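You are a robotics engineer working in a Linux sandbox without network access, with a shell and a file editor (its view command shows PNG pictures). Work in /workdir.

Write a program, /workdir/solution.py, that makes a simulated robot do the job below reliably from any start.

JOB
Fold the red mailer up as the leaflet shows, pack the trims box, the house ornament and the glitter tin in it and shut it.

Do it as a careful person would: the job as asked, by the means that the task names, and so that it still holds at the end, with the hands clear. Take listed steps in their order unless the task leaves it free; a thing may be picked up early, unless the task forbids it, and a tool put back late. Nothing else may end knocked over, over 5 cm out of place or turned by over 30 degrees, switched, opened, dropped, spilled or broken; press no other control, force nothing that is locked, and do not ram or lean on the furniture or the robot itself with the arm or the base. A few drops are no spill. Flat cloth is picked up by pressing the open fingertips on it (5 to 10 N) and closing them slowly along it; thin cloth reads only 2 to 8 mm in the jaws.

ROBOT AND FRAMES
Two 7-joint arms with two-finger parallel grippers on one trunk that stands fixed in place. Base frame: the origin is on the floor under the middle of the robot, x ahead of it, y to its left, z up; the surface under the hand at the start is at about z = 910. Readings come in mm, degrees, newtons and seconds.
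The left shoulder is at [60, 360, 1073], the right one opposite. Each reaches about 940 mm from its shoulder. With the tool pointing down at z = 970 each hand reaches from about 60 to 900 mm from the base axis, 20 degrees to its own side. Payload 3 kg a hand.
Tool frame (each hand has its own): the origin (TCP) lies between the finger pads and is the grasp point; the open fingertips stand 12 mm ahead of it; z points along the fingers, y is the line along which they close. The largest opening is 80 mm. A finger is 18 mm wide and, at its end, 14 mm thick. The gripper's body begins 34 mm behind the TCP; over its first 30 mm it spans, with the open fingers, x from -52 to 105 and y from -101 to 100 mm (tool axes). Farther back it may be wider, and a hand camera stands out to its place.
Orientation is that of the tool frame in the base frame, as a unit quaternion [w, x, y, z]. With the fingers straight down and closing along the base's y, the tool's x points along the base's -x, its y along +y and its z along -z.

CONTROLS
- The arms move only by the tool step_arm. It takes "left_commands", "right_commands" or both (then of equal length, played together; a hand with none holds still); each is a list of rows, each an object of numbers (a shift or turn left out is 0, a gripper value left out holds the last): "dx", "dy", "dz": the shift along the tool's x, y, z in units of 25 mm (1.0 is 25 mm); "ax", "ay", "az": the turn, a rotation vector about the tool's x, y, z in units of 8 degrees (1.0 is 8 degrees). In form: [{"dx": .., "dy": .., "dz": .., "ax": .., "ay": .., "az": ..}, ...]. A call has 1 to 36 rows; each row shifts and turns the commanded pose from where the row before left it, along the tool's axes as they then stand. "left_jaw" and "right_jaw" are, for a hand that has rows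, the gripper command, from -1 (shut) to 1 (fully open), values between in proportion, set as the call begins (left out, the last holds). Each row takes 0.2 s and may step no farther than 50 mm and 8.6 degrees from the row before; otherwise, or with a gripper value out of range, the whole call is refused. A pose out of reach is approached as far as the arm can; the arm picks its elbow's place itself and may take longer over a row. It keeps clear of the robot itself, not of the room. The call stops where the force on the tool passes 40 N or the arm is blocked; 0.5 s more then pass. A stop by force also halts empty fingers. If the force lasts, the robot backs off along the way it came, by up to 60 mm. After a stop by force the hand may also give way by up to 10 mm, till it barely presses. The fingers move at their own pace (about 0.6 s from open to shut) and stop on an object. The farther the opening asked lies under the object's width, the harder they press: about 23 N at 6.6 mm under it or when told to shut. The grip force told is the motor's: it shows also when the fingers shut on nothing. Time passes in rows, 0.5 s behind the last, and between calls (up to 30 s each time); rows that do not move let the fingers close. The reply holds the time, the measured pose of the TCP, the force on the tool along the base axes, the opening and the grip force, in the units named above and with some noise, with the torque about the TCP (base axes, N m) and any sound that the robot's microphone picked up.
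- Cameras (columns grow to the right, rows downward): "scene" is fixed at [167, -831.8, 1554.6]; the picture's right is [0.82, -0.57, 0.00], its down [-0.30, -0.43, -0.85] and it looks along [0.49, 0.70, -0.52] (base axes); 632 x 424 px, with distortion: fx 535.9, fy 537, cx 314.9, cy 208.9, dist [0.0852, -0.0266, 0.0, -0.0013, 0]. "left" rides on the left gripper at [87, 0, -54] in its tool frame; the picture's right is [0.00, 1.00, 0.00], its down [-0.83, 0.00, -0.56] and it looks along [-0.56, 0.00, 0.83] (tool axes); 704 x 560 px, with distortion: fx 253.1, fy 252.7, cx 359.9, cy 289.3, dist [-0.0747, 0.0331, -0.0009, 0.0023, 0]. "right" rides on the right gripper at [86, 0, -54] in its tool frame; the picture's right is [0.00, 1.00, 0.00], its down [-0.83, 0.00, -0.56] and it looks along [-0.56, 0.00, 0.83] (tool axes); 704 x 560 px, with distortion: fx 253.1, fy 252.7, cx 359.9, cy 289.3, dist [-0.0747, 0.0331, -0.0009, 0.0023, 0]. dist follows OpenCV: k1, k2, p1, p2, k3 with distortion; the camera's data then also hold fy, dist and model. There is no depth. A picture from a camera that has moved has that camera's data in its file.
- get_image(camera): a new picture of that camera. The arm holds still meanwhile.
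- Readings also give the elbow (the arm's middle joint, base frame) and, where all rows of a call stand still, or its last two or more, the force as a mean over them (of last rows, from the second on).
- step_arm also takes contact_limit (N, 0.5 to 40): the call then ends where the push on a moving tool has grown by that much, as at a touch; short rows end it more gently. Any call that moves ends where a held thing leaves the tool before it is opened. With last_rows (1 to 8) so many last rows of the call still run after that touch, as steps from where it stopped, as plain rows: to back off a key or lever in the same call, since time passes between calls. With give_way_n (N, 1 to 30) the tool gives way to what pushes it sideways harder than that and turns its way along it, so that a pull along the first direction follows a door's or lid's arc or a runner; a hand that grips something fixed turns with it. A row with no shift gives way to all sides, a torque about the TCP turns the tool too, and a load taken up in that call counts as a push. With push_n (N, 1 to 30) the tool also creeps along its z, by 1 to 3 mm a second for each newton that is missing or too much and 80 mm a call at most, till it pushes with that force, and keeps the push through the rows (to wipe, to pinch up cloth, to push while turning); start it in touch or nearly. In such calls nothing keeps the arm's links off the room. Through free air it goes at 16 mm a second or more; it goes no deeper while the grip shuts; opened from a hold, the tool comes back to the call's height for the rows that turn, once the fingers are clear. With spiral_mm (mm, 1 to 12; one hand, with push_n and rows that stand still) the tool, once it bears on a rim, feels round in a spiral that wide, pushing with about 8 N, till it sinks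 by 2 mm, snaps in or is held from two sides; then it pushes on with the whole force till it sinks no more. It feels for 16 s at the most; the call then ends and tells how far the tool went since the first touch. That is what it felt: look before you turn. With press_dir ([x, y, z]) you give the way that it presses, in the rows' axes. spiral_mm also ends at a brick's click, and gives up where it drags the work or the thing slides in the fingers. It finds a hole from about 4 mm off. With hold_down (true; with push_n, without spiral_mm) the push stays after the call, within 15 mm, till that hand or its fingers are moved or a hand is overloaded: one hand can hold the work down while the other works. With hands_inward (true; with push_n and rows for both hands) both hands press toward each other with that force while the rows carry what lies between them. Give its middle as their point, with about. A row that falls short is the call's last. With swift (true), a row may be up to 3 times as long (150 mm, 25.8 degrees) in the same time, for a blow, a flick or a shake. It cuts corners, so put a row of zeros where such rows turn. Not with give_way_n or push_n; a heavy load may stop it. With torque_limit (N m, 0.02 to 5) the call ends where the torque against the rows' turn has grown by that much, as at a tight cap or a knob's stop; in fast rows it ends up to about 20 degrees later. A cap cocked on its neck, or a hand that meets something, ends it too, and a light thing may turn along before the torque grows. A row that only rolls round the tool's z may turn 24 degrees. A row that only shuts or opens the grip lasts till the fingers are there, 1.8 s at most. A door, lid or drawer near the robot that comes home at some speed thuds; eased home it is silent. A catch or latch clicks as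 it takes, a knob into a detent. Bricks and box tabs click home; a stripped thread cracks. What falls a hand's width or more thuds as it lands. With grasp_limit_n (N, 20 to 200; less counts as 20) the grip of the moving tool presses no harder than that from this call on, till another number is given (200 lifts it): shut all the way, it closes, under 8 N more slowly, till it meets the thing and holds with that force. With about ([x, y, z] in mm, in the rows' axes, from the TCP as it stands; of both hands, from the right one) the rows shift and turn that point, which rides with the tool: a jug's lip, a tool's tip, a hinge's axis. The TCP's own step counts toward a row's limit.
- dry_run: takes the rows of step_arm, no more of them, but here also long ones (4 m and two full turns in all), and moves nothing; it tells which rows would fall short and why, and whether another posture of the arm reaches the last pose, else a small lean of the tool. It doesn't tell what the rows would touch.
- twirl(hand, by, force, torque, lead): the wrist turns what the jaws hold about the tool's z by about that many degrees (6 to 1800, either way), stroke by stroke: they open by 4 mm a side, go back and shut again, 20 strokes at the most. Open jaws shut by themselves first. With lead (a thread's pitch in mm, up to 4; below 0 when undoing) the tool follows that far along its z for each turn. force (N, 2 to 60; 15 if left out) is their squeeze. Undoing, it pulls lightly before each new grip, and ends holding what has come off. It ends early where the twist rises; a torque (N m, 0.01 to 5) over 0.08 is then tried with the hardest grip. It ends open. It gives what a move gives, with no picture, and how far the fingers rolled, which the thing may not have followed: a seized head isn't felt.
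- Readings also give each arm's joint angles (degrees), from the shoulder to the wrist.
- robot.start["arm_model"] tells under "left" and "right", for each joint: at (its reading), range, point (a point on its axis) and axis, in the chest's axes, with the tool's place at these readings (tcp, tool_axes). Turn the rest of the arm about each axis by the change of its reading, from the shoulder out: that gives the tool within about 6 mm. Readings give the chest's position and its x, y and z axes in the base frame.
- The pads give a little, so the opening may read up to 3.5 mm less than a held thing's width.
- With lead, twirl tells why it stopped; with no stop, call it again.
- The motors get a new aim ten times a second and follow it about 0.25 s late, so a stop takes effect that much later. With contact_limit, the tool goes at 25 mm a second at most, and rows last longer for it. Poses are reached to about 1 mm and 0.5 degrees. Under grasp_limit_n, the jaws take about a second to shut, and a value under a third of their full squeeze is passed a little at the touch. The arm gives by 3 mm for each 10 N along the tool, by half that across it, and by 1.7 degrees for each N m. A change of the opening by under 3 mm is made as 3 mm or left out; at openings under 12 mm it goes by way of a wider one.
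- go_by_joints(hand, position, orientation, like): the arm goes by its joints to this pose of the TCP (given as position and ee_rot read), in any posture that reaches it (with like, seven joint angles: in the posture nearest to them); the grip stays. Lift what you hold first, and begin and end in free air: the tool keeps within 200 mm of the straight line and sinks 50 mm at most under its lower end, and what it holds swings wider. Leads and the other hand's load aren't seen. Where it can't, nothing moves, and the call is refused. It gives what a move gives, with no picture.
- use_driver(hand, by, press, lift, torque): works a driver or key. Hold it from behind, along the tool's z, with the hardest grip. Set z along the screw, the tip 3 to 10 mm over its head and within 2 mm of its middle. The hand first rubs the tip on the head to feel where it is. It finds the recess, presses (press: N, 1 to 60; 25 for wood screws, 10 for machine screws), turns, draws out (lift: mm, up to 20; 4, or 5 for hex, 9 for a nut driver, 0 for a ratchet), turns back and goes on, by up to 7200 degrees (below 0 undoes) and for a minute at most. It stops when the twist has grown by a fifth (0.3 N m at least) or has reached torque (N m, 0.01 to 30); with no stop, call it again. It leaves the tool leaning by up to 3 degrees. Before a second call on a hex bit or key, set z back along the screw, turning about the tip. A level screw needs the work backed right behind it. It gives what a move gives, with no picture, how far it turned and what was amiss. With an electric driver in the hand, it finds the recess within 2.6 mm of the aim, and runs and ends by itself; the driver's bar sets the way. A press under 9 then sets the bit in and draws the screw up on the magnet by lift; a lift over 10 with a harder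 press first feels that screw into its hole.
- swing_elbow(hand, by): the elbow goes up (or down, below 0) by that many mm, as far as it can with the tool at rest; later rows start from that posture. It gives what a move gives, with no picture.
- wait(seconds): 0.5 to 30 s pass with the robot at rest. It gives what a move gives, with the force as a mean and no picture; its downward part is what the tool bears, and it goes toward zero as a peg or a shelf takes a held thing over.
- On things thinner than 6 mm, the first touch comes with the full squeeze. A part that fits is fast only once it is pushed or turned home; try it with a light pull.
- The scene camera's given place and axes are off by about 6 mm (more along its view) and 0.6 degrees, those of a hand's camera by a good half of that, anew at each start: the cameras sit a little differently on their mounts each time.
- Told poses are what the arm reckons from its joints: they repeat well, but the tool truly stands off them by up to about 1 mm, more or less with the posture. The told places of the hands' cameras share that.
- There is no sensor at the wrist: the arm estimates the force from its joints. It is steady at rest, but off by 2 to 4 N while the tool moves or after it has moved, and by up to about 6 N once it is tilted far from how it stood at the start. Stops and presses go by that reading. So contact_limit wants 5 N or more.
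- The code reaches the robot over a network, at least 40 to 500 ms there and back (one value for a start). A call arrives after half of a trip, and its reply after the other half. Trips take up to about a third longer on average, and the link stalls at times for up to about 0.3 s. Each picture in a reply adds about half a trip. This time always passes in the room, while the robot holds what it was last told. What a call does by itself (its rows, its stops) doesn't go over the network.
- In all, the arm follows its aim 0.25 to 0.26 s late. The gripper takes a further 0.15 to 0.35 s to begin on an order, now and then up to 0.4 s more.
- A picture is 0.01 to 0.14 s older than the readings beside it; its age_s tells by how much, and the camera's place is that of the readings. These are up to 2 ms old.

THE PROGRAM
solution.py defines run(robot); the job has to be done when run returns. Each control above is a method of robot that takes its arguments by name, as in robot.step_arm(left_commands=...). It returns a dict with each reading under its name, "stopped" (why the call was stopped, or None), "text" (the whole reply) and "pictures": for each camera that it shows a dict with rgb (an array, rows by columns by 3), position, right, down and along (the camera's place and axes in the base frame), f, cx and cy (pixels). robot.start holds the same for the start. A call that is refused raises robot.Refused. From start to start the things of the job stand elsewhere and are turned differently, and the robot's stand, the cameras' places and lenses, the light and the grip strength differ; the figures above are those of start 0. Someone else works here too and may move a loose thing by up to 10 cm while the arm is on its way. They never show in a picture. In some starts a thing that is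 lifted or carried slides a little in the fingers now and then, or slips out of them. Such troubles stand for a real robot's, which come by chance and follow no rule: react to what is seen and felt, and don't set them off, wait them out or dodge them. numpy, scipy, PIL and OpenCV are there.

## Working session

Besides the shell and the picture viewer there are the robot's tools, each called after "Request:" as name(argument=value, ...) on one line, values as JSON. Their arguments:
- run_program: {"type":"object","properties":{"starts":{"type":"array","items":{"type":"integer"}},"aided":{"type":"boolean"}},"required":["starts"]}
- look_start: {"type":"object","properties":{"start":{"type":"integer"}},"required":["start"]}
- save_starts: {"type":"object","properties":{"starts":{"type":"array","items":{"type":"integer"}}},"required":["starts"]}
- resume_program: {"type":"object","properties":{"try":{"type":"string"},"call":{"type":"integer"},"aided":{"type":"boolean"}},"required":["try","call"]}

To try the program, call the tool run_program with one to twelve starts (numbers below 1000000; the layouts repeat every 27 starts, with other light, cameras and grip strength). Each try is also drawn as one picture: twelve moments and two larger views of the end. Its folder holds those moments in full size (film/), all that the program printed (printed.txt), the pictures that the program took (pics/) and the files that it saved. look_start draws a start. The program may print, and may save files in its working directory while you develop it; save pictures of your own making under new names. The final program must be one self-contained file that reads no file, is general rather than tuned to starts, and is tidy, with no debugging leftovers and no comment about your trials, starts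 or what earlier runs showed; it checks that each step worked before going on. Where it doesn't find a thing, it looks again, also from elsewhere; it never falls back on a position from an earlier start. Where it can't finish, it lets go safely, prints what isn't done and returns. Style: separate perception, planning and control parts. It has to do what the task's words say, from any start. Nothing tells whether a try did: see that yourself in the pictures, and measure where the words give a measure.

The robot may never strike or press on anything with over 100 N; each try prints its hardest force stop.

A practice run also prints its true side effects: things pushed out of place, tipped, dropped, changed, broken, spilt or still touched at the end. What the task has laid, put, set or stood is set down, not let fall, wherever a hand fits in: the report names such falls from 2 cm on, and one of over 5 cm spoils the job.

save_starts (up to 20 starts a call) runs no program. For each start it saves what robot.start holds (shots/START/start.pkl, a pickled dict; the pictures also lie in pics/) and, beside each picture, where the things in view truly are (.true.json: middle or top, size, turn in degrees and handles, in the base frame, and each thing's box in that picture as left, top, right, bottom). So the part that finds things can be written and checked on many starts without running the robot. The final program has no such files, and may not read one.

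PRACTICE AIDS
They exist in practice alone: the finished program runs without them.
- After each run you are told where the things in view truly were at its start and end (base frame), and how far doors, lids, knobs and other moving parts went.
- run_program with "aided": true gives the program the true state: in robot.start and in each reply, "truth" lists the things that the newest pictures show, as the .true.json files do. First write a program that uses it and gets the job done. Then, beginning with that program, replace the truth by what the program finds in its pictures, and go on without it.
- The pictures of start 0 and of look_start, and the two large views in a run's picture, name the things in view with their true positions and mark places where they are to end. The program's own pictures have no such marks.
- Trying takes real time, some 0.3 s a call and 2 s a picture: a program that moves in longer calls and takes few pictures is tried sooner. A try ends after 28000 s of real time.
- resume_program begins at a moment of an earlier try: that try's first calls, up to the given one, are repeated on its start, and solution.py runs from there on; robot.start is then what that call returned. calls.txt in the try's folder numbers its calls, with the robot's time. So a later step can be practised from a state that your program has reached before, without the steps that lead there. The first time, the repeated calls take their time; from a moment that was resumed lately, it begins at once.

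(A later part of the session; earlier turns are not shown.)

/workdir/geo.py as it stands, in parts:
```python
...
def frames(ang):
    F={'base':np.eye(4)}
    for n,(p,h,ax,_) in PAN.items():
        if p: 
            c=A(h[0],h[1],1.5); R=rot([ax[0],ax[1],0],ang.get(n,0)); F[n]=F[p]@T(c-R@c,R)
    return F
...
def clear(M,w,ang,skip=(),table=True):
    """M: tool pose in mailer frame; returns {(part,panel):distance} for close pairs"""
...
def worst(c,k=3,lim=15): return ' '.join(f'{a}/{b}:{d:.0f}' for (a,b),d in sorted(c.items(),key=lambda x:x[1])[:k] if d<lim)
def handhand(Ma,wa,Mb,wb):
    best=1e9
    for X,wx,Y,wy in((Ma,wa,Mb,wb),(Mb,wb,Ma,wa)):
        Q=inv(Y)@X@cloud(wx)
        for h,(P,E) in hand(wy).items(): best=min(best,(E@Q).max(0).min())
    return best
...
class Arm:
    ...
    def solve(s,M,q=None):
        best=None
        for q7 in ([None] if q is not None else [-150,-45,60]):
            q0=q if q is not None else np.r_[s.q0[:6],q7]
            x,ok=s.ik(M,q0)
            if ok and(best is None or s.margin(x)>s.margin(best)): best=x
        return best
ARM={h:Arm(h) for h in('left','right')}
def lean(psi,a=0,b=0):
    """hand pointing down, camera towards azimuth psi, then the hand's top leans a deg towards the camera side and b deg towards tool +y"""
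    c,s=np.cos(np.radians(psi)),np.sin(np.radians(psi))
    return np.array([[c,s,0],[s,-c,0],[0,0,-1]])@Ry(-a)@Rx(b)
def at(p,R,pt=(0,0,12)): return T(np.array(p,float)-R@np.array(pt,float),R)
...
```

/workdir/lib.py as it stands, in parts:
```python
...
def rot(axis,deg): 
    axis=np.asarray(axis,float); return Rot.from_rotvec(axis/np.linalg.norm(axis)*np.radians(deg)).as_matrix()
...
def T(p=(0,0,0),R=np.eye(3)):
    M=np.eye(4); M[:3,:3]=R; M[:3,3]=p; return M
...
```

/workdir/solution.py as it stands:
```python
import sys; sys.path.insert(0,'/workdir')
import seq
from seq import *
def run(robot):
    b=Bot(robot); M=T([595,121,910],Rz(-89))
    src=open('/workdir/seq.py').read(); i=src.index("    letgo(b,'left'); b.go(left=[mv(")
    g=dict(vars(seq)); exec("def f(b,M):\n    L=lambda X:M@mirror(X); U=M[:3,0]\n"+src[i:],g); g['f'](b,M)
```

```bash
cd /workdir; cat seq.py; cat geo.py; cat mock.py; cat last.sh
```

```text
from lib import *
def arc(th,L,ov,push):
    """(out, up) of the pad's lower edge relative to the hinge for a panel of length L at angle th"""
    a=np.radians(th)
    if th<=90: return L*np.cos(a)+1.5*np.sin(a)-push, 1.5+L*np.sin(a)-1.5*np.cos(a)-ov
    return (L-ov)*np.cos(a)+1.5*np.sin(a), 1.5+(L-ov)*np.sin(a)-1.5*np.cos(a)
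def front(th,ov,push,u=80):
    o,z=arc(th,66.5,ov,push); return at([u,-54.1-o,z],lean(np.interp(th,[35,60],[3,0]),25,3),(9,40,12))
def back(th,ov,push,u=109):
    o,z=arc(th,158.5,ov,push); return at([u,54.1+o,z],lean(np.interp(th,[35,60],[-25,0]),np.interp(th,[35,60],[14,27]),-3),(9,-40,12))
HF=at([-58,25,3],lean(-90,-15),(-9,0,12))
def s_front(b,M):
    V=M[:3,1]; F=lambda *a:M@front(*a)
    b.go(left=up(M@HF,120),right=up(F(0,-.8,-5),60),say='above')
    k=press(b,'left',M@HF,30); b.pic('right')
    dz,d,d1=bite(b,'right',F(0,-.8,-4),V,swing(66.5,np.r_[1:16:1.5,16:31:2]),n=12)
    F=lambda *a:mv(M@front(*a),A(0,0,dz)+V*(d1-1.5))
    b.go(right=F(10,10,2.5),step=1.5,say='in'); b.angles()
    b.go(right=[F(t,10,np.interp(t,[25,50],[2.5,0])) for t in np.r_[11:30:2,30:61:3]],say='60'); b.angles()
    b.go(right=[F(t,np.interp(t,[60,90],[10,12]),0) for t in np.arange(60,136,5)],say='135'); b.angles()
    for t in (140,143,146): b.go(right=[F(t,12,0)]*3,say=str(t)); b.angles()
    b.go(right=[F(t,12,-3) for t in np.arange(140,64,-5)],say='back'); b.angles()
    b.go(right=mv(b.cmd['right'],A(0,0,80)+M[:3,0]*60))
    unpress(b,'left',k); b.pic('right'); b.angles()
def s_move(b,M,N):
    G=at([40,-62,48],lean(0,0,9),(0,0,0))
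    b.go(left=at([480,330,1120],DOWN)); b.go(right=[up(M@G,70),M@G],jr=36,say='at wall')
    b.go(right=[b.cmd['right']]*4,jr=0,check=False,say='grip')
    b.go(right=N@G,step=10,turn=3,say='moved'); b.go(right=[b.cmd['right']]*3,jr=30,check=False); b.go(right=up(N@G,90)); b.pic('right'); b.angles()
def wallgrip(u,phi=81,deep=1.5,psi=0):
    t=np.radians(phi); s=32.5+deep
    return at([u,-54.1-s*np.cos(t),1.5+s*np.sin(t)],Rx(90-phi)@lean(psi),(0,0,0))
def blank(roll,pitch,s=1): return about([239*s,0,0],Ry(roll*s))@about([0,-54.1,0],Rx(pitch))
def lidf(fold): return about([0,54.1,1.5],Rx(fold))
def wing(phi=0,lag=0,chi=5,v=183):
    c=np.radians(chi); return about([86.7,0,1.5],Ry(-phi))@about([0,v,1.5],Rx(-lag))@tool([113,v,1.5],[-np.cos(c),-np.sin(c),0],[0,1,0],(0,0,0))
HB=at([30,-12,3],lean(-90,2,0),(9,0,12))
def s_back(b,M):
    U=M[:3,0]; G=wallgrip(30); W=lambda roll,pitch,fold,*a:M@blank(roll,pitch)@lidf(fold)@mirror(wing(*a))
    out=lambda P,d:P@T([0,0,-d])
    b.go(right=[up(M@G,70),M@G],left=out(W(26,-11,0,0,-47,-10,165),70),jr=36,jl=80,say='at wall',sync=True)
    b.go(right=[M@G]*4,jr=0,check=False,say='grip')
    b.go(right=[M@blank(26*k,5*k)@G for k in np.linspace(.1,1,10)],say='roll'); b.pic('left'); b.angles(); log(b.tr['red mailer left lid wing']['centre'],W(26,-11,0,0,-47,-10,165)@[0,0,0,1])
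    b.go(left=W(26,-11,0,0,-47,-10,165),step=10,say='astride'); b.angles()
    K=np.linspace(0,1,16)[1:]
    b.go(right=[M@blank(26-26*k,5+5*k)@G for k in K],left=[W(26-26*k,-11+43*k,10*k,10*k,-47+47*k,-10+15*k,165+18*k) for k in K],say='unroll'); b.angles()
    b.go(left=[b.cmd['left']]*4,jl=0,check=False,say='pinch'); b.angles()
    if b.s['left_gripper_width']<1.5: raise RuntimeError('no pinch')
    b.go(right=[b.cmd['right']]*3,jr=50,check=False); b.go(right=b.cmd['right']@T([0,0,-70])); b.angles()
    H=lambda g:mv(M@HB,(M@blank(0,g)@[30,-3,3,1]-M@[30,-3,3,1])[:3])
    b.go(right=[up(H(32),60),up(H(32),2)],jr=60,say='at base')
    b.go(right=[up(H(32-32*k),1) for k in K],left=[W(0,32-32*k,10+46*k,10) for k in K],say='down'); b.angles()
    k=press(b,'right',M@HB,25,high=2); b.angles()
    b.go(left=[W(0,0,t,10) for t in np.arange(58,77,3)],say='76'); b.angles()
    b.go(left=[W(0,0,t,10) for t in np.arange(73,54,-3)],say='ease')
    s_back2(b,M,k)
out=lambda P,d:P@T([0,0,-d])
def s_back2(b,M,k):
    U=M[:3,0]; unpress(b,'right',k,90)
    R=lambda t:M@mirror(rod(t))
    b.go(right=up(M@HS,70)); k=press(b,'right',M@HS,25,jaw=60)
    b.go(left=R(55),step=12,jl=80,say='open'); b.angles()
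    for t0,t1 in ((58,100),(100,136),(136,140),(140,144)): b.go(left=[R(t) for t in np.arange(t0,t1+1,3 if t1<137 else 2)],say=str(t1)); b.angles('scene')
    b.go(left=[R(t) for t in np.arange(140,63,-6)],say='back')
    b.go(left=mv(b.cmd['left'],-U*70),sync=True); b.angles('scene')
    return k
def rod(th,r=121):
    t=np.radians(th); R=Ry(-9)@Rx(min(th,90))@wing()[:3,:3]
    return at([116,54.1+r*np.cos(t)+1.5*np.sin(t),1.5+r*np.sin(t)-1.5*np.cos(t)],R,(-9,40,0))
HS=at([205,0,3],lean(0,15),(9,0,12))
def earf(e): return about([94.9,0,1.5],Ry(-e))
def fear(e,w=80): return about([0,-54.1,1.5],Rx(-w))@earf(e)@tool([124,-107,1.5],[0,1,0],[-1,0,0],(0,0,0))
def bear(e,w=68,a=36):
    c,s=np.cos(np.radians(a)),np.sin(np.radians(a)); return lidf(w)@earf(e)@tool([137,100,1.5],[-s,-c,0],[c,-s,0],(0,0,0))
def s_ears(b,M,h):
    s=1 if h=='right' else -1; P=lambda X:M@mirror(X,s); go=lambda X,**o:b.go(**{h:X},**o); J=lambda w:{'j'+h[0]:w}
    for f,e0,e1,pre in((bear,0,118,A(55,0,0)),(fear,22,132,None)):
        X=out(f(e0),70) if pre is None else mv(f(e0),pre)
        go([P(mv(X,A(15,0,40))),P(X)],**J(40),sync=True); go(P(f(e0)),step=15,say='astride'); go([P(f(e0))]*4,**J(0),check=False,say='pinch')
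        if b.s[h+'_gripper_width']<1.5: raise RuntimeError('no pinch')
        go([P(f(e)) for e in np.linspace(e0,e1,int((e1-e0)/6)+2)[1:]],say=str(e1)); b.angles()
        go([P(f(e)) for e in np.linspace(e1,e1*.58,8)]); go([b.cmd[h]]*3,**J(24),check=False); go(out(b.cmd[h],60)); b.angles('scene')
    go(mv(b.cmd[h],M[:3,0]*s*60+A(0,0,40)))
W0=50
def side(phi,w=W0):
    """upper fingertip behind the side panel whose end points phi degrees from the table"""
    lam=np.interp(phi,[0,55,130,180,200],[55,40,40,10,0]); R=lean(-90,np.interp(phi,[90,160],[0,18]),-lam); v=np.interp(phi,[90,160],[0,-6]); c,s=np.cos(np.radians(phi)),np.sin(np.radians(phi))
    if phi<=90: return at([98.3+122*c+1.5*s,0,1.5+122*s-1.5*c],R,(0,w/2+14,12))
    k=np.interp(phi,[90,180],[0,1]); d=np.interp(phi,[90,125,150,180,240],[52,48,35,31,45]); e=np.interp(phi+lam,[165,185],[14,0])
    return at([98.3-4*k+d*c+1.5*s,v,69.4+d*s-1.5*c],R,(np.interp(phi,[90,130],[0,9]),w/2+e,12))
def s_raise(b,M,h,pivot,G):
    """holder (other hand) already grips at base-frame pose G"""
    s=1 if h=='right' else -1; o='left' if s>0 else 'right'; P=lambda X:M@mirror(X,s); go=lambda X,**k:b.go(**{h:X},**k); J=lambda w,h=h:{'j'+h[0]:w}
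    roll=lambda r:about([-pivot,0,0],Ry(-r)); R0=np.degrees(np.arcsin(140/(pivot+220))); H=lambda r:M@about([-pivot*s,0,0],Ry(-r*s))@inv(M)@G
    def F(r,t,gap=0):
        X=side(r+t); c,sn=np.cos(np.radians(t)),np.sin(np.radians(t)); p=(roll(r)@[98.3+122*c+1.5*sn,0,1.5+122*sn-1.5*c-gap,1])[:3]
        return at(p,X[:3,:3],(0,W0/2+14,12))
    go(P(mv(F(R0,0,30),A(60,0,20))),**J(W0),sync=True)
    b.go(**{o:[H(R0*k) for k in np.linspace(.1,1,10)]},say='roll'); b.angles(h)
    go(P(F(R0,0,30)),step=15,say='under')
    K=np.linspace(0,1,16)[1:]
    b.go(**{o:[H(R0-R0*k) for k in K],h:[P(F(R0-R0*k,65*k*k*.3+65*k*.7,30*(1-k))) for k in K]},say='unroll'); b.angles()
def s_lock(b,M,h):
    s=1 if h=='right' else -1; P=lambda X:M@mirror(X,s); go=lambda X,**k:b.go(**{h:X},**k); J=lambda w,h=h:{'j'+h[0]:w}; wd=lambda:b.s[h+'_gripper_width']
    go([P(side(t)) for t in np.r_[164:237:4]],say='236'); b.angles()
    X=lambda w,z=49:P(at([100.5-w/2,-2,z],lean(-90,18),(0,0,0)))
    for w in(38,26): go([X(w)]*3,**J(w),check=False); b.angles()
    go([X(14)]*3,**J(18),check=False); b.angles()
    for i in range(8):
        go([X(11)]*4,**J(7.5),check=False,say='pinch'); b.angles()
        if wd()<9.7: break
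        go([X(11)]*2,**J(wd()+5),check=False)
    z=42
    while z>28:
        go([X(11,z)]*3,check=False,say='press'); b.angles(); f=b.force(h)[2]
        if f>22: break
        z-=min(6,(27-f)/2.2)
    go([X(11,43)]*3,check=False,say='ease'); b.angles()
def grip(b,h,G):
    b.go(**{h:[up(G,70),G],'j'+h[0]:36},sync=True); b.go(**{h:[G]*4,'j'+h[0]:0},check=False,say='grip')
    if b.s[h+'_gripper_width']<1.5: raise RuntimeError('no grip')
def letgo(b,h,d=60,w=30):
    b.go(**{h:[b.cmd[h]]*3,'j'+h[0]:w},check=False); b.go(**{h:b.cmd[h]@T([0,0,-d])})
def prop(t,w=None):
    """left hand: front finger under the left panel at t degrees, rear finger behind the wing (back wall at w)"""
    a=np.radians(t); r,z=99.8+122*np.cos(a),1.5+122*np.sin(a); v=131 if w is None else min(131,55.6+(z-1.5)/np.tan(np.radians(w)))
    return at([-r,v-40,z],lean(180,np.interp(t,[32,70],[50,28])),(-9,0,12))
def s_sides(b,M):
    L=lambda X:M@mirror(X); U=M[:3,0]
    G=M@wallgrip(50,79); unpress(b,'left',d=100); grip(b,'right',G); s_raise(b,M,'left',239,G)
    b.go(left=[L(side(t)) for t in np.r_[68:90:4,90]],say='90'); b.angles(); b.go(left=[L(side(t)) for t in np.r_[86:36:-6]]); b.go(left=[mv(b.cmd['left'],-U*60),mv(b.cmd['left'],-U*60+A(0,0,100))]); b.angles()
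    letgo(b,'right'); b.go(right=mv(b.cmd['right'],U*150+A(0,0,40))); b.angles('right'); M=b.mailer()
    G=L(wallgrip(45,79)); grip(b,'left',G); s_raise(b,M,'right',100,G)
    b.go(left=M@about([0,-54.1,1.5],Rx(-11))@inv(M)@G,step=3,say='upright')
    b.go(right=[M@side(t) for t in np.r_[68:160:4,160]],say='160'); b.angles()
    letgo(b,'left'); b.go(left=[mv(b.cmd['left'],-U*60+A(0,0,50)),M@mv(prop(28),A(-50,-40,80)),M@mv(prop(28),A(-40,0,15)),M@prop(28)],jl=80); b.angles('left')
    b.go(left=[M@prop(t) for t in np.r_[32:83:5]],say='prop'); b.angles()
    b.go(left=[M@prop(82,w) for w in np.r_[60:94:3]],say='lid'); b.angles()
    s_lock(b,M,'right'); b.go(right=[b.cmd['right']]*3,jr=0,check=False); b.go(left=mv(b.cmd['left'],-U*150+A(0,0,20))); b.angles('right'); M=b.mailer()
    b.go(left=[L(mv(side(32),A(70,0,60))),L(mv(side(32),A(50,0,10))),L(side(32))],jl=W0,say='under'); b.angles('left')
    b.go(left=[L(side(t)) for t in np.r_[36:160:4,160]],say='160'); b.angles()
    letgo(b,'right'); b.go(right=mv(b.cmd['right'],U*150+A(0,0,60)))
    s_lock(b,M,'left'); letgo(b,'left',120); b.angles('left')
"""dev only: blank model, hand model, arm kinematics"""
import numpy as np, pickle, cv2
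from scipy.spatial import ConvexHull
from lib import *
def mir(P): return [(-u,v) for u,v in P]
def flip(P): return [(u,-v) for u,v in P]
EAR=[(94.9,56),(143,56),(143,104.5),(118,118.5),(94.9,120)]
WING=[(86.7,125),(105,130),(122,141),(135,154),(144,168),(144,200),(89,220),(86.7,220)]
PAN={'base':(None,None,None,[(-98.3,-54.1),(98.3,-54.1),(98.3,54.1),(-98.3,54.1)]),
 'fw':('base',(0,-54.1),(-1,0),[(-94.9,-54.1),(94.9,-54.1),(94.9,-120.6),(-94.9,-120.6)]),
 'bw':('base',(0,54.1),(1,0),[(-94.9,54.1),(94.9,54.1),(94.9,122.1),(-94.9,122.1)]),
 'l':('bw',(0,122.1),(1,0),[(-86.7,122.1),(86.7,122.1),(86.7,226),(-86.7,226)]),
 'tf':('l',(0,226),(1,0),[(-82,226),(82,226),(82,270),(76,281),(65,287),(-65,287),(-76,281),(-82,270)])}
for s,n in ((1,'r'),(-1,'l')):
    f=(lambda P:P) if s>0 else mir
    PAN[n+'fe']=('fw',(s*94.9,0),(0,-s),f(flip(EAR))); PAN[n+'be']=('bw',(s*94.9,0),(0,-s),f(EAR))
    PAN[n+'lw']=('l',(s*86.7,0),(0,-s),f(WING))
    PAN[n+'ow']=('base',(s*98.3,0),(0,-s),f([(98.3,-54.3),(166.2,-54.3),(166.2,54.3),(98.3,54.3)]))
    PAN[n+'wt']=(n+'ow',(s*166.2,0),(0,-s),f([(166.2,-51),(173.1,-51),(173.1,51),(166.2,51)]))
    PAN[n+'iw']=(n+'wt',(s*173.1,0),(0,-s),f([(173.1,-50.5),(239,-47),(239,47),(173.1,50.5)]))
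def frames(ang):
    F={'base':np.eye(4)}
    for n,(p,h,ax,_) in PAN.items():
        if p: 
            c=A(h[0],h[1],1.5); R=rot([ax[0],ax[1],0],ang.get(n,0)); F[n]=F[p]@T(c-R@c,R)
    return F
def _samp(P,d=3.):
    P=np.array(P,float); o=[]
    for a,b in zip(P,np.roll(P,-1,0)):
        n=int(np.linalg.norm(b-a)/2)+1; o+=[a+(b-a)*k/n for k in range(n)]
    g=np.stack(np.meshgrid(np.arange(P[:,0].min(),P[:,0].max(),d),np.arange(P[:,1].min(),P[:,1].max(),d)),-1).reshape(-1,2)
    g=[x for x in g if cv2.pointPolygonTest(P.astype(np.float32),tuple(map(float,x)),False)>0]
    Q=np.array(o+g); return np.c_[Q,np.full(len(Q),1.5),np.ones(len(Q))].T
SAMP={n:_samp(v[3]) for n,v in PAN.items()}
def boxp(x,y,z): return [(a,b,c) for a in x for b in y for c in z]
def cyl(r,z,c=(0,0)): return [(c[0]+r*np.cos(a),c[1]+r*np.sin(a),k) for a in np.arange(0,6.28,.5236) for k in z]
def hull(P): 
    P=np.array(P,float); return P,np.unique(ConvexHull(P).equations.round(5),axis=0)
FIX={'body':hull(boxp((-32,32),(-101,101),(-45,-85))+boxp((-22,22),(-101,101),(-34,))+boxp((-32,32),(-70,70),(-100,))),
 'cam':hull([(x,y,z) for x,z in((97,-46),(106,-60),(77,-59),(85,-82),(30,-70),(30,-100)) for y in(-22,22)]),
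 'l7':hull(cyl(46,(-100,-160))),'pilot':hull(boxp((-90,-30),(-25,25),(-110,-150)))}
from functools import lru_cache
@lru_cache(None)
def hand(w):
    H=dict(FIX)
    for s,n in((1,'f+'),(-1,'f-')):
        H[n]=hull(boxp((-9,9),(s*w/2,s*(w/2+14)),(12,-8))); H[n+'b']=hull(boxp((-9,9),(s*w/2,s*(w/2+14)),(-8,))+boxp((-10.5,10.5),(s*(w/2+2),s*(w/2+26)),(-34,)))
    return H
def clear(M,w,ang,skip=(),table=True):
    """M: tool pose in mailer frame; returns {(part,panel):distance} for close pairs"""
    F=frames(ang); Mi=inv(M); out={}
    for n,S in SAMP.items():
        Q=(Mi@F[n]@S)
        for h,(P,E) in hand(w).items():
            d=(E@Q).max(0).min()-1.5
            if (h,n) not in skip and not (h[0]=='f' and ('f',n) in skip): out[(h,n)]=d
    if table:
        for h,(P,E) in hand(w).items():
            if ('f','table') in skip and h[0]=='f': continue
            out[(h,'table')]=(P@M[2,:3]).min()+M[2,3]
    return out
def worst(c,k=3,lim=15): return ' '.join(f'{a}/{b}:{d:.0f}' for (a,b),d in sorted(c.items(),key=lambda x:x[1])[:k] if d<lim)
def handhand(Ma,wa,Mb,wb):
    best=1e9
    for X,wx,Y,wy in((Ma,wa,Mb,wb),(Mb,wb,Ma,wa)):
        Q=inv(Y)@X@cloud(wx)
        for h,(P,E) in hand(wy).items(): best=min(best,(E@Q).max(0).min())
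    return best
@lru_cache(None)
def cloud(w):
    o=[]
    for h,(P,E) in hand(w).items():
        for i in range(len(P)):
            for j in range(i):
                for t in np.linspace(0,1,5): o.append(P[i]*t+P[j]*(1-t))
    o=np.unique(np.round(np.array(o)/3)*3,axis=0); return np.c_[o,np.ones(len(o))].T
_st=pickle.load(open('/workdir/shots/2/start.pkl','rb'))
class Arm:
    def __init__(s,h,st=_st):
        m=st['arm_model'][h]; s.h=h; s.q0=np.array(m['at']); s.rng=np.array(m['range']); c=np.array(st['chest position'])
        s.p=np.array(m['point'])+c; s.a=np.array(m['axis']); s.a/=np.linalg.norm(s.a,axis=1)[:,None]
        U,_,V=np.linalg.svd(np.array(m['tool_axes']).T); s.M=T(np.array(m['tcp'])+c,U@V)
        s.K=[np.array([[0,-a[2],a[1]],[a[2],0,-a[0]],[-a[1],a[0],0]]) for a in s.a]
    def fk(s,q):
        R=np.eye(3); t=np.zeros(3); P=[];Ax=[]
        for i,d in enumerate(np.radians(q-s.q0)):
            P.append(R@s.p[i]+t); Ax.append(R@s.a[i]); K=s.K[i]; r=np.eye(3)+np.sin(d)*K+(1-np.cos(d))*K@K
            t=t+R@(s.p[i]-r@s.p[i]); R=R@r
        return T(t,R)@s.M,np.array(P),np.array(Ax)
    def ik(s,M,q=None,pref=None,it=60):
        q=(s.q0 if q is None else q).copy(); mid=s.rng.mean(1) 
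        for k in range(it):
            C,P,Ax=s.fk(q); e=np.r_[(M[:3,3]-C[:3,3])/300,Rot.from_matrix(M[:3,:3]@C[:3,:3].T).as_rotvec()]
            n=np.linalg.norm(e)
            if n<1e-3 and k>it//3: break
            J=np.r_[np.cross(Ax,C[:3,3]-P).T/300,Ax.T]; Ji=J.T@np.linalg.inv(J@J.T+1e-3*np.eye(6))
            g=np.radians((np.clip(q,s.rng[:,0]+25,s.rng[:,1]-25)-q))*.5; g[2]+=-np.radians(q[2])*.05
            dq=Ji@(e*min(1,.4/n))+(np.eye(7)-Ji@J)@g*(k<it*.7)
            q=np.clip(q+np.degrees(dq),s.rng[:,0],s.rng[:,1])
        return q,n<5e-3
    def margin(s,q): return np.minimum(q-s.rng[:,0],s.rng[:,1]-q).min()
    def solve(s,M,q=None):
        best=None
        for q7 in ([None] if q is not None else [-150,-45,60]):
            q0=q if q is not None else np.r_[s.q0[:6],q7]
            x,ok=s.ik(M,q0)
            if ok and(best is None or s.margin(x)>s.margin(best)): best=x
        return best
ARM={h:Arm(h) for h in('left','right')}
def lean(psi,a=0,b=0):
    """hand pointing down, camera towards azimuth psi, then the hand's top leans a deg towards the camera side and b deg towards tool +y"""
    c,s=np.cos(np.radians(psi)),np.sin(np.radians(psi))
    return np.array([[c,s,0],[s,-c,0],[0,0,-1]])@Ry(-a)@Rx(b)
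def at(p,R,pt=(0,0,12)): return T(np.array(p,float)-R@np.array(pt,float),R)
def draw(ang,hands,views=((0,90),(-90,0),(0,0),(-50,30)),out='view/a.png',s=1.0):
    F=frames(ang); ims=[]
    for az,el in views:
        V=Rx(-(90-el))@Rz(-az); im=np.full((420,520,3),255,np.uint8)
        pr=lambda P:((np.array(P)-[0,30,70])@V.T)[:,:2]*[s,-s]+[260,210]
        for n,v in PAN.items():
            P=np.array([F[n]@[u,w,1.5,1] for u,w in v[3]])[:,:3]; cv2.polylines(im,[pr(P).astype(int)],True,(0,0,200),1)
        for M,w in hands:
            for h,(P,E) in hand(w).items(): cv2.polylines(im,[cv2.convexHull(pr(P@M[:3,:3].T+M[:3,3]).astype(np.int32))],True,(90,60,0),1)
        ims.append(im)
    from mont import mont; mont(ims,out,2)
if __name__=='__main__':
    for h in ARM: print(ARM[h].fk(np.array(_st[h+'_joint angles']))[0][:3,3],_st[h+'_position'])
    print(lean(180).round(2), lean(180,20).round(2), lean(180,0,20).round(2))
    print(ARM['right'].solve(at([620,-50,915],lean(270))))
    draw(dict(fw=80,bw=80,rfe=70,rbe=60,low=50,lwt=30,liw=30,rlw=40,tf=30),[(at([120,20,30],lean(0,30)),20)])
"""kinematic stand-in: python3 mock.py [state.pkl]  (state saved by Bot.save)"""
import sys,os,pickle,runpy,glob
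sys.path.insert(0,'/workdir')
from geo import *
class Mock:
    class Refused(Exception): pass
    def __init__(s,st):
        s.start=st; s.st=dict(st); s.q={h:np.array(st[h+'_joint angles'],float) for h in ARM}; s.P={h:T(st[h+'_position'],q2R(st[h+'_ee_rot'])) for h in ARM}; s.n=0
    def dry_run(s,**k): return {'text':'every row is in reach'}
    def get_image(s,camera): return {'pictures':{camera:None},'truth':s.start.get('truth')}
    def wait(s,**k): return s.st
    def step_arm(s,**k):
        s.n+=1; st=s.st=dict(s.st); st.update(text='',stopped=None)
        for h in ARM:
            bad=[]; m=999
            for i,r in enumerate(k.get(h+'_commands',[])):
                g=lambda n:r.get(n,0)
                s.P[h]=s.P[h]@T(A(g('dx'),g('dy'),g('dz'))*25,Rot.from_rotvec(np.radians(A(g('ax'),g('ay'),g('az'))*8)).as_matrix())
                s.q[h],ok=ARM[h].ik(s.P[h],s.q[h],it=9); m=min(m,ARM[h].margin(s.q[h]))
                if not ok: bad.append(i)
            if bad or m<5: print('call',s.n,h,'BAD rows' if bad else 'tight',bad[:4],s.q[h].round(),s.P[h][:3,3])
            st[h+'_position']=s.P[h][:3,3]; x=Rot.from_matrix(s.P[h][:3,:3]).as_quat(); st[h+'_ee_rot']=[x[3],*x[:3]]; st[h+'_joint angles']=s.q[h]
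            if h+'_jaw' in k: st[h+'_gripper_width']=max(2.8,(k[h+'_jaw']+1)*40)
        return st
f=sys.argv[1] if len(sys.argv)>1 else max(glob.glob('/workdir/runs/*/first.pkl'),key=os.path.getmtime)
os.chdir('/tmp'); m=Mock(pickle.load(open(f,'rb'))); runpy.run_path('/workdir/solution.py')['run'](m); print('ok',m.n,'calls')
d=$(ls -d /workdir/runs/* | sort -V | tail -1); echo $d; tail -n ${2:-200} $d/log.txt | cut -c1-${1:-200}; tail -4 $d/printed.txt | cut -c1-300
```

Request:
resume_program(try="056_start2", call=216, aided=true)

```text
start 2: the program ran to its end; ended at 517 s after 78 calls; force stops 0; side effects: none; picture: runs/057_start2/film.png
truly, at the start (base frame, mm): red mailer middle [630.0, 126.0, 911.0], turned -92.0 degrees; trims box middle [798.0, -95.0, 919.0], turned 25.0 degrees; red mailer inside top [634.0, 126.0, 913.0], turned -92.0 degrees; house ornament middle [500.0, -160.0, 919.0], turned -166.0 degrees; glitter tin middle [640.0, -185.0, 919.0], turned -36.0 degrees; red door gable middle [502.0, -350.0, 975.0], turned -135.0 degrees; window wall middle [442.0, -290.0, 949.0], turned -135.0 degrees; window wall middle [472.0, -320.0, 949.0], turned -135.0 degrees; snowy tree middle [565.0, -257.0, 957.0], turned -90.0 degrees; blue window gable middle [531.0, -380.0, 975.0], turned -135.0 degrees; red mailer left front ear middle [546.0, 248.0, 911.0], turned to -0.0 degrees (shut 90.0, open 0.0); red mailer front wall middle [542.0, 129.0, 911.0], turned to 0.0 degrees (shut 90.0, open 0.0); snowy tree middle [618.0, -310.0, 957.0], turned -90.0 degrees; red mailer left outer wall middle [633.0, 259.0, 911.0], turned to -0.0 degrees (shut 90.0, open 0.0); wall holder middle [487.0, -335.0, 919.0], turned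 -135.0 degrees; red mailer left wall top middle [634.0, 296.0, 911.0], turned to 0.0 degrees (shut 90.0, open 0.0)
truly, at the end (base frame, mm): red mailer middle [507.0, 97.0, 961.0], turned -82.0 degrees; trims box middle [798.0, -95.0, 919.0], turned 25.0 degrees; red mailer inside top [510.0, 98.0, 958.0], turned -82.0 degrees; house ornament middle [500.0, -160.0, 919.0], turned -166.0 degrees; glitter tin middle [640.0, -185.0, 919.0], turned -36.0 degrees; red mailer left front ear middle [512.0, 199.0, 1010.0], turned to 77.2 degrees (shut 90.0, open 0.0); red mailer left inner wall middle [556.0, 217.0, 989.0], turned to 69.1 degrees (shut 90.0, open 0.0); red mailer left wall top middle [537.0, 245.0, 983.0], turned to 38.9 degrees (shut 90.0, open 0.0); red mailer left outer wall middle [514.0, 220.0, 971.0], turned to 50.0 degrees (shut 90.0, open 0.0); red mailer right wall top middle [575.0, -42.0, 981.0], turned to 36.8 degrees (shut 90.0, open 0.0); red mailer front wall middle [514.0, 98.0, 1030.0], turned to 78.8 degrees (shut 90.0, open 0.0); red mailer left back ear middle [545.0, 207.0, 934.0], turned to 69.0 degrees (shut 90.0, open 0.0); red mailer right inner wall middle [588.0, -11.0, 988.0], turned to 71.8 degrees (shut 90.0, open 0.0); red mailer right front ear middle [541.0, 0.0, 1010.0], turned to 74.5 degrees (shut 90.0, open 0.0); red mailer right outer wall middle [547.0, -21.0, 970.0], turned to 43.8 degrees (shut 90.0, open 0.0); red mailer left lid wing middle [630.0, 229.0, 912.0], turned to 0.7 degrees (shut 90.0, open 0.0)
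truly, parts that move: red mailer left front ear turns from 90 (shut) to 0 (open) degrees: -0 at the start, -0 to 90.4 on the way, 77.2 at the end; red mailer front wall turns from 90 (shut) to 0 (open) degrees: 0 at the start, 0 to 89.5 on the way, 78.8 at the end; red mailer left outer wall turns from 90 (shut) to 0 (open) degrees: -0 at the start, -0 to 90.2 on the way, 50 at the end; red mailer left wall top turns from 90 (shut) to 0 (open) degrees: 0 at the start, -0.6 to 66.2 on the way, 38.9 at the end; red mailer left inner wall turns from 90 (shut) to 0 (open) degrees: 0.7 at the start, 0.2 to 116.6 on the way, 69.1 at the end; red mailer left back ear turns from 90 (shut) to 0 (open) degrees: 64 at the start, 63.9 to 92.3 on the way, 69 at the end; red mailer right front ear turns from 90 (shut) to 0 (open) degrees: 68.4 at the start, 68.1 to 90 on the way, 74.5 at the end; red mailer right wall top turns from 90 (shut) to 0 (open) degrees: -0.2 at the start, -0.2 to 64.8 on the way, 36.8 at the end
```

```bash
cd /workdir; bash last.sh 220
```

```text
/workdir/runs/057_start2
    fw=83.7 llw=-2.7 riw=19.8 row=88.5 rwt=59.2 [([595.0, 123.0, 911.0], -89.0, 0)]
#8 t=384.9 prop l p[ 684.2  252.9 1039. ] e[ 0.5 -0.   0.3] 0.2 F[-2.4  2.3 -1.5] w79.6 
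    fw=78.1 liw=3.6 llw=-2.7 lwt=4.3 riw=19.0 row=88.3 rwt=60.2 [([594.0, 123.0, 911.0], -88.0, 0)]
#10 t=388.8 lid l p[ 603.   251.9 1039.1] e[1.  0.4 0.4] 0.2 F[-1.4 -0.7 -0.2] w79.8 
    fw=78.1 liw=3.8 llw=-2.7 lwt=4.5 riw=19.2 row=88.1 rwt=62.3 [([567.0, 113.0, 911.0], -63.0, 0)]
#12 t=394.1 236 r p[595.   27.7 956.6] e[-0.5  0.1 -1.3] 0.3 F[1.  0.2 2.4] w50.1 
    fw=78.2 liw=3.8 llw=-2.7 lwt=4.4 riw=80.1 row=88.3 rwt=64.8 [([567.0, 108.0, 911.0], -62.0, 0)]
    fw=78.2 l=4.6 liw=4.3 llw=-2.6 lwt=5.0 riw=91.4 row=88.8 rwt=61.7 [([570.0, 124.0, 911.0], -65.0, 0)]
    fw=78.2 l=5.6 liw=4.2 llw=-2.6 lwt=4.9 riw=107.3 row=89.4 rwt=57.1 [([571.0, 123.0, 912.0], -66.0, 0)]
    fw=78.3 l=6.1 liw=4.0 llw=-1.7 lwt=4.7 riw=113.3 row=89.7 rwt=55.8 [([573.0, 119.0, 912.0], -67.0, 0)]
#16 t=401.9 pinch r p[594.1  25.8 958.2] e[-0.6 -0.2 -0.8] 1.1 F[-0.8 -1.   2.1] w22.3 
    fw=78.5 l=7.0 liw=3.9 lwt=4.6 riw=115.1 row=89.8 rwt=54.8 [([574.0, 118.0, 912.0], -67.0, 0)]
#18 t=405.8 pinch r p[594.1  25.1 958.2] e[-0.6 -0.9 -0.8] 0.9 F[-0.2 -1.   2.6] w23.2 
    fw=78.8 l=7.3 liw=3.7 lwt=4.3 riw=115.8 row=89.9 rwt=52.3 [([575.0, 117.0, 912.0], -68.0, 0)]
#20 t=409.6 pinch r p[593.8  25.9 958.2] e[-0.9 -0.1 -0.8] 1.1 F[-1.3 -1.3  2.2] w22.1 
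    fw=78.8 l=8.4 liw=3.6 lwt=4.1 riw=120.4 row=90.1 rwt=48.6 [([576.0, 118.0, 912.0], -68.0, 0)]
#22 t=413.5 pinch r p[593.4  25.5 958.4] e[-1.3 -0.5 -0.6] 1.1 F[ 0.5 -1.8  2.9] w22.5 
    fw=78.9 l=7.0 liw=3.5 lwt=4.1 riw=122.7 row=90.3 rwt=45.0 [([576.0, 118.0, 912.0], -68.0, 0)]
#24 t=417.4 pinch r p[594.   25.9 958.3] e[-0.7 -0.1 -0.7] 1.2 F[-1.3 -0.5  1.2] w22.1 
    fw=78.9 liw=3.4 low=79.6 lwt=4.0 riw=122.8 row=90.3 rwt=45.3 [([578.0, 118.0, 912.0], -69.0, 1)]
#26 t=421.3 pinch r p[593.7  25.3 958.3] e[-1.  -0.7 -0.7] 0.9 F[-0.5 -0.6  2. ] w23.0 
    fw=79.0 liw=3.3 llw=2.0 low=79.2 lwt=3.9 riw=122.6 row=90.3 rwt=44.5 [([579.0, 118.0, 912.0], -69.0, 0)]
#28 t=425.1 pinch r p[593.2  25.8 958.6] e[-1.5 -0.2 -0.4] 1.2 F[-1.7 -0.4  0.3] w22.3 
    fw=79.0 liw=3.2 llw=2.5 low=79.4 lwt=3.9 riw=122.8 row=90.3 rwt=44.3 [([580.0, 119.0, 912.0], -69.0, 1)]
#30 t=429.0 pinch r p[593.7  25.1 958.5] e[-1.  -0.9 -0.5] 1.1 F[-0.9 -0.9  2.5] w23.2 
    fw=79.0 liw=3.2 llw=2.8 low=78.9 lwt=3.8 riw=122.5 row=90.2 rwt=43.5 [([581.0, 118.0, 912.0], -69.0, 1)]
#32 t=432.2 press r p[594.4  26.  957.2] e[-0.3  0.   5.2] 0.5 F[-2.2 -2.4 12.1] w29.9 
    fw=79.0 liw=3.3 llw=3.2 low=78.2 lwt=3.9 riw=117.7 row=89.8 rwt=42.4 [([579.0, 117.0, 912.0], -68.0, 1)]
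#33 t=433.7 press r p[594.4  26.1 956.9] e[-0.3  0.1 10.9] 0.4 F[-4.6 -4.7 21.9] w29.9 
    fw=79.0 liw=3.3 llw=3.2 low=78.3 lwt=3.9 riw=116.7 row=89.7 rwt=43.2 [([579.0, 117.0, 912.0], -68.0, 1)]
#34 t=435.3 press r p[594.5  26.3 956.8] e[-0.2  0.3 13.1] 0.4 F[-4.  -4.1 27.3] w30.1 
    fw=79.0 liw=3.3 llw=3.2 low=78.3 lwt=3.9 riw=116.0 row=89.7 rwt=43.9 [([579.0, 117.0, 912.0], -68.0, 1)]
#35 t=437.4 ease r p[594.4  26.5 956.9] e[-0.3  0.5  3.9] 0.8 F[0.4 0.5 8.9] w30.4 
    fw=79.0 liw=3.3 llw=3.2 low=78.4 lwt=3.9 riw=114.4 row=89.6 rwt=44.9 [([580.0, 117.0, 912.0], -68.0, 0)]
    bw=66.2 fw=79.1 riw=121.7 row=90.1 rwt=41.8 [([605.0, 120.0, 911.0], -83.0, 0)]
#41 t=448.2 under l p[576.4 356.5 954.5] e[ 0.4  0.1 -0.5] 0.1 F[-1.  -1.3  0.1] w49.7 
    bw=66.2 fw=79.2 low=44.0 riw=121.5 row=90.0 rwt=42.3 [([605.0, 120.0, 911.0], -83.0, 0)]
#44 t=456.6 160 l p[596.4 214.6 997.6] e[0.6 1.3 1.6] 0.4 F[0.5 1.  3.3] w49.5 
    fw=79.3 liw=16.6 low=90.2 lwt=55.6 riw=121.3 row=90.0 rwt=42.3 [([606.0, 120.0, 911.0], -84.0, 0)]
#51 t=469.0 236 l p[592.8 211.8 958.6] e[ 0.3 -0.8  0.7] 0.4 F[-2.  -1.9  3.1] w49.9 
    bw=66.1 fw=79.2 liw=87.1 low=88.3 lwt=61.3 riw=73.2 row=47.3 rwt=37.6 [([602.0, 119.0, 911.0], -87.0, 0)]
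    bw=66.1 fw=79.2 liw=82.4 low=88.1 lwt=62.2 riw=73.0 row=47.1 rwt=37.5 [([602.0, 117.0, 912.0], -87.0, 0)]
    bw=66.1 fw=79.2 liw=98.5 low=88.9 lwt=58.0 riw=72.8 row=46.9 rwt=37.4 [([604.0, 118.0, 912.0], -86.0, 0)]
    bw=66.2 fw=79.2 liw=107.3 low=89.4 lwt=55.1 riw=72.8 row=46.8 rwt=37.4 [([604.0, 122.0, 912.0], -86.0, 0)]
#55 t=475.9 pinch l p[591.4 214.1 958.7] e[-0.   0.1 -0.3] 0.2 F[-2.3 -0.6  0.4] w16.1 
    bw=66.3 fw=79.2 liw=114.7 low=89.8 lwt=53.2 riw=72.7 row=46.6 rwt=37.4 [([604.0, 122.0, 912.0], -86.0, 0)]
#57 t=479.9 pinch l p[592.1 213.4 959.3] e[ 0.7 -0.6  0.3] 0.4 F[-0.6  0.3 -0.1] w17.5 
    bw=66.5 fw=79.3 liw=116.0 low=89.8 lwt=49.6 riw=72.5 row=46.1 rwt=37.3 [([606.0, 122.0, 912.0], -85.0, 0)]
#59 t=483.5 pinch l p[591.5 213.9 959.2] e[ 0.1 -0.1  0.2] 0.5 F[-1.   1.   0.5] w17.7 
    bw=66.6 fw=79.3 liw=115.8 low=89.8 lwt=49.3 riw=72.4 row=45.7 rwt=37.2 [([607.0, 124.0, 912.0], -84.0, 0)]
#61 t=487.4 pinch l p[591.5 213.5 959.4] e[ 0.1 -0.5  0.4] 0.5 F[-1.5 -0.1  0.2] w17.2 
    bw=66.8 fw=79.3 liw=116.0 low=89.8 lwt=49.5 riw=72.3 rwt=37.1 [([608.0, 123.0, 912.0], -84.0, 0)]
#63 t=491.2 pinch l p[591.7 213.9 959.7] e[ 0.3 -0.1  0.7] 0.5 F[-0.6  1.9  3. ] w17.2 
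    bw=67.0 fw=79.3 liw=116.2 low=89.8 lwt=49.0 riw=72.2 rwt=37.1 [([609.0, 124.0, 911.0], -83.0, 0)]
#65 t=495.1 pinch l p[592.1 213.6 959.3] e[ 0.7 -0.4  0.3] 0.5 F[-2.2  0.6 -0.7] w17.7 
    bw=67.1 fw=79.3 liw=116.3 low=89.8 lwt=48.5 riw=72.1 rwt=37.0 [([609.0, 124.0, 912.0], -83.0, 0)]
#67 t=499.2 pinch l p[592.2 213.5 959.1] e[ 0.8 -0.5  0.1] 0.3 F[-2.7 -0.2  1.3] w17.9 
    bw=67.3 fw=79.3 liw=116.6 low=89.8 lwt=48.2 riw=72.0 rwt=37.0 [([610.0, 124.0, 911.0], -83.0, 0)]
#69 t=503.1 pinch l p[592.1 213.6 959.4] e[ 0.7 -0.4  0.4] 0.5 F[-2.6  2.5  0.8] w18.4 
    bw=67.5 fw=79.3 liw=115.8 low=89.7 lwt=48.4 riw=71.9 rwt=36.9 [([610.0, 124.0, 912.0], -83.0, 0)]
#71 t=506.6 press l p[592.6 213.9 957.1] e[ 1.2 -0.1  5.1] 0.5 F[-2.8  3.3 10.2] w24.8 
    bw=67.6 fw=79.3 liw=109.5 low=89.3 lwt=48.2 riw=71.8 rwt=36.8 [([610.0, 127.0, 911.0], -83.0, 0)]
#72 t=508.2 press l p[592.6 213.9 956.8] e[ 1.2 -0.1 10.8] 0.5 F[-3.5  3.6 21.4] w25.1 
    bw=67.6 fw=79.3 liw=108.3 low=89.2 lwt=49.3 riw=71.8 rwt=36.8 [([610.0, 127.0, 911.0], -83.0, 0)]
#73 t=509.7 press l p[592.6 213.8 956.7] e[ 1.2 -0.2 13.2] 0.5 F[-4.6  5.1 27.5] w25.1 
    bw=67.6 fw=79.3 liw=107.0 low=89.2 lwt=50.8 riw=71.8 rwt=36.8 [([610.0, 127.0, 911.0], -83.0, 0)]
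#74 t=511.3 ease l p[592.6 213.8 956.6] e[ 1.2 -0.2  3.6] 0.4 F[-0.8  2.1  9. ] w25.3 
    bw=67.6 fw=79.3 liw=106.3 low=89.2 lwt=51.5 riw=71.8 rwt=36.8 [([610.0, 127.0, 911.0], -83.0, 0)]
    fw=78.8 liw=69.7 low=57.9 lwt=39.1 riw=71.8 row=43.8 rwt=36.8 [([507.0, 98.0, 961.0], -82.0, 67)]
```

```bash
cd /workdir
cat > t3.py <<'E'
from geo import *
import itertools
base=dict(fw=87.5,bw=87.5,row=90,rwt=90,riw=90,rfe=90,rbe=90,lfe=72)
M0=T([595,125,910],Rz(-90))
HR=at([95,-2,49],lean(-90,18),(0,0,0))
def pose(R,w,e,r,h,ear='lbe'):
    F=frames({**base,ear:e})[ear]; sg=1 if ear=='lbe' else -1
    p=(F@[-94.9-r,sg*(54.1+h),0,1])[:3]; n=F[:3,2]
    C=np.array([(x,y,12) for x in(-9,9) for y in(-w/2-14,w/2+14)]); c=C[np.argmax(C@R.T@n)]
    return at(p,R,c)
res=[]
for psi in(-150,-135,-120,-105,-90,-75,-60,180):
  for dirn in(180,200,220,240,270):
    for tilt in(15,25,35,45,55):
      for w in(0,40):
        d=np.radians(dirn); R=rot([-np.sin(d),np.cos(d),0],tilt)@lean(psi); m=99
        for e,r in((65,36),(165,36),(110,32)):
            X=pose(R,w,e,r,42); c=clear(X,w,{**base,'lbe':e},skip=[('f','lbe')]); m=min(m,min(c.values()))
            if m<0: break
        if m>0: res.append((m,psi,dirn,tilt,w,worst(c),handhand(pose(R,w,165,36,42),w,HR,9),ARM['left'].solve(M0@X)))
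for r in sorted(res,key=lambda r:-r[0])[:25]: print(r)
E
time python3 t3.py
```

```text
(np.float64(1.3659097354264134), -90, 220, 25, 0, 'f+b/lfe:11 f-b/lfe:11 f+/lfe:11', np.float64(-14.629492284501211), array([ 16. ,   6.2,  -2.6, 134.3,  39.3,  23.9, -20.6]))
(np.float64(1.3659097354264134), -90, 220, 25, 40, 'f+/low:10 f-b/lfe:11 f-/lfe:11', np.float64(3.4380608791221903), array([ 15.2,   6.7,  -3.7, 134.5,  41.1,  24.2, -24.2]))
(np.float64(0.01840046683814478), -75, 270, 25, 40, 'body/lfe:5 cam/fw:13 f-/lfe:14', np.float64(-22.03845726071515), array([  2.4,   4. ,   7.9, 141. , -25.3,  11.4,  49. ]))
real	0m1.991s
user	0m1.887s
sys	0m0.118s
```

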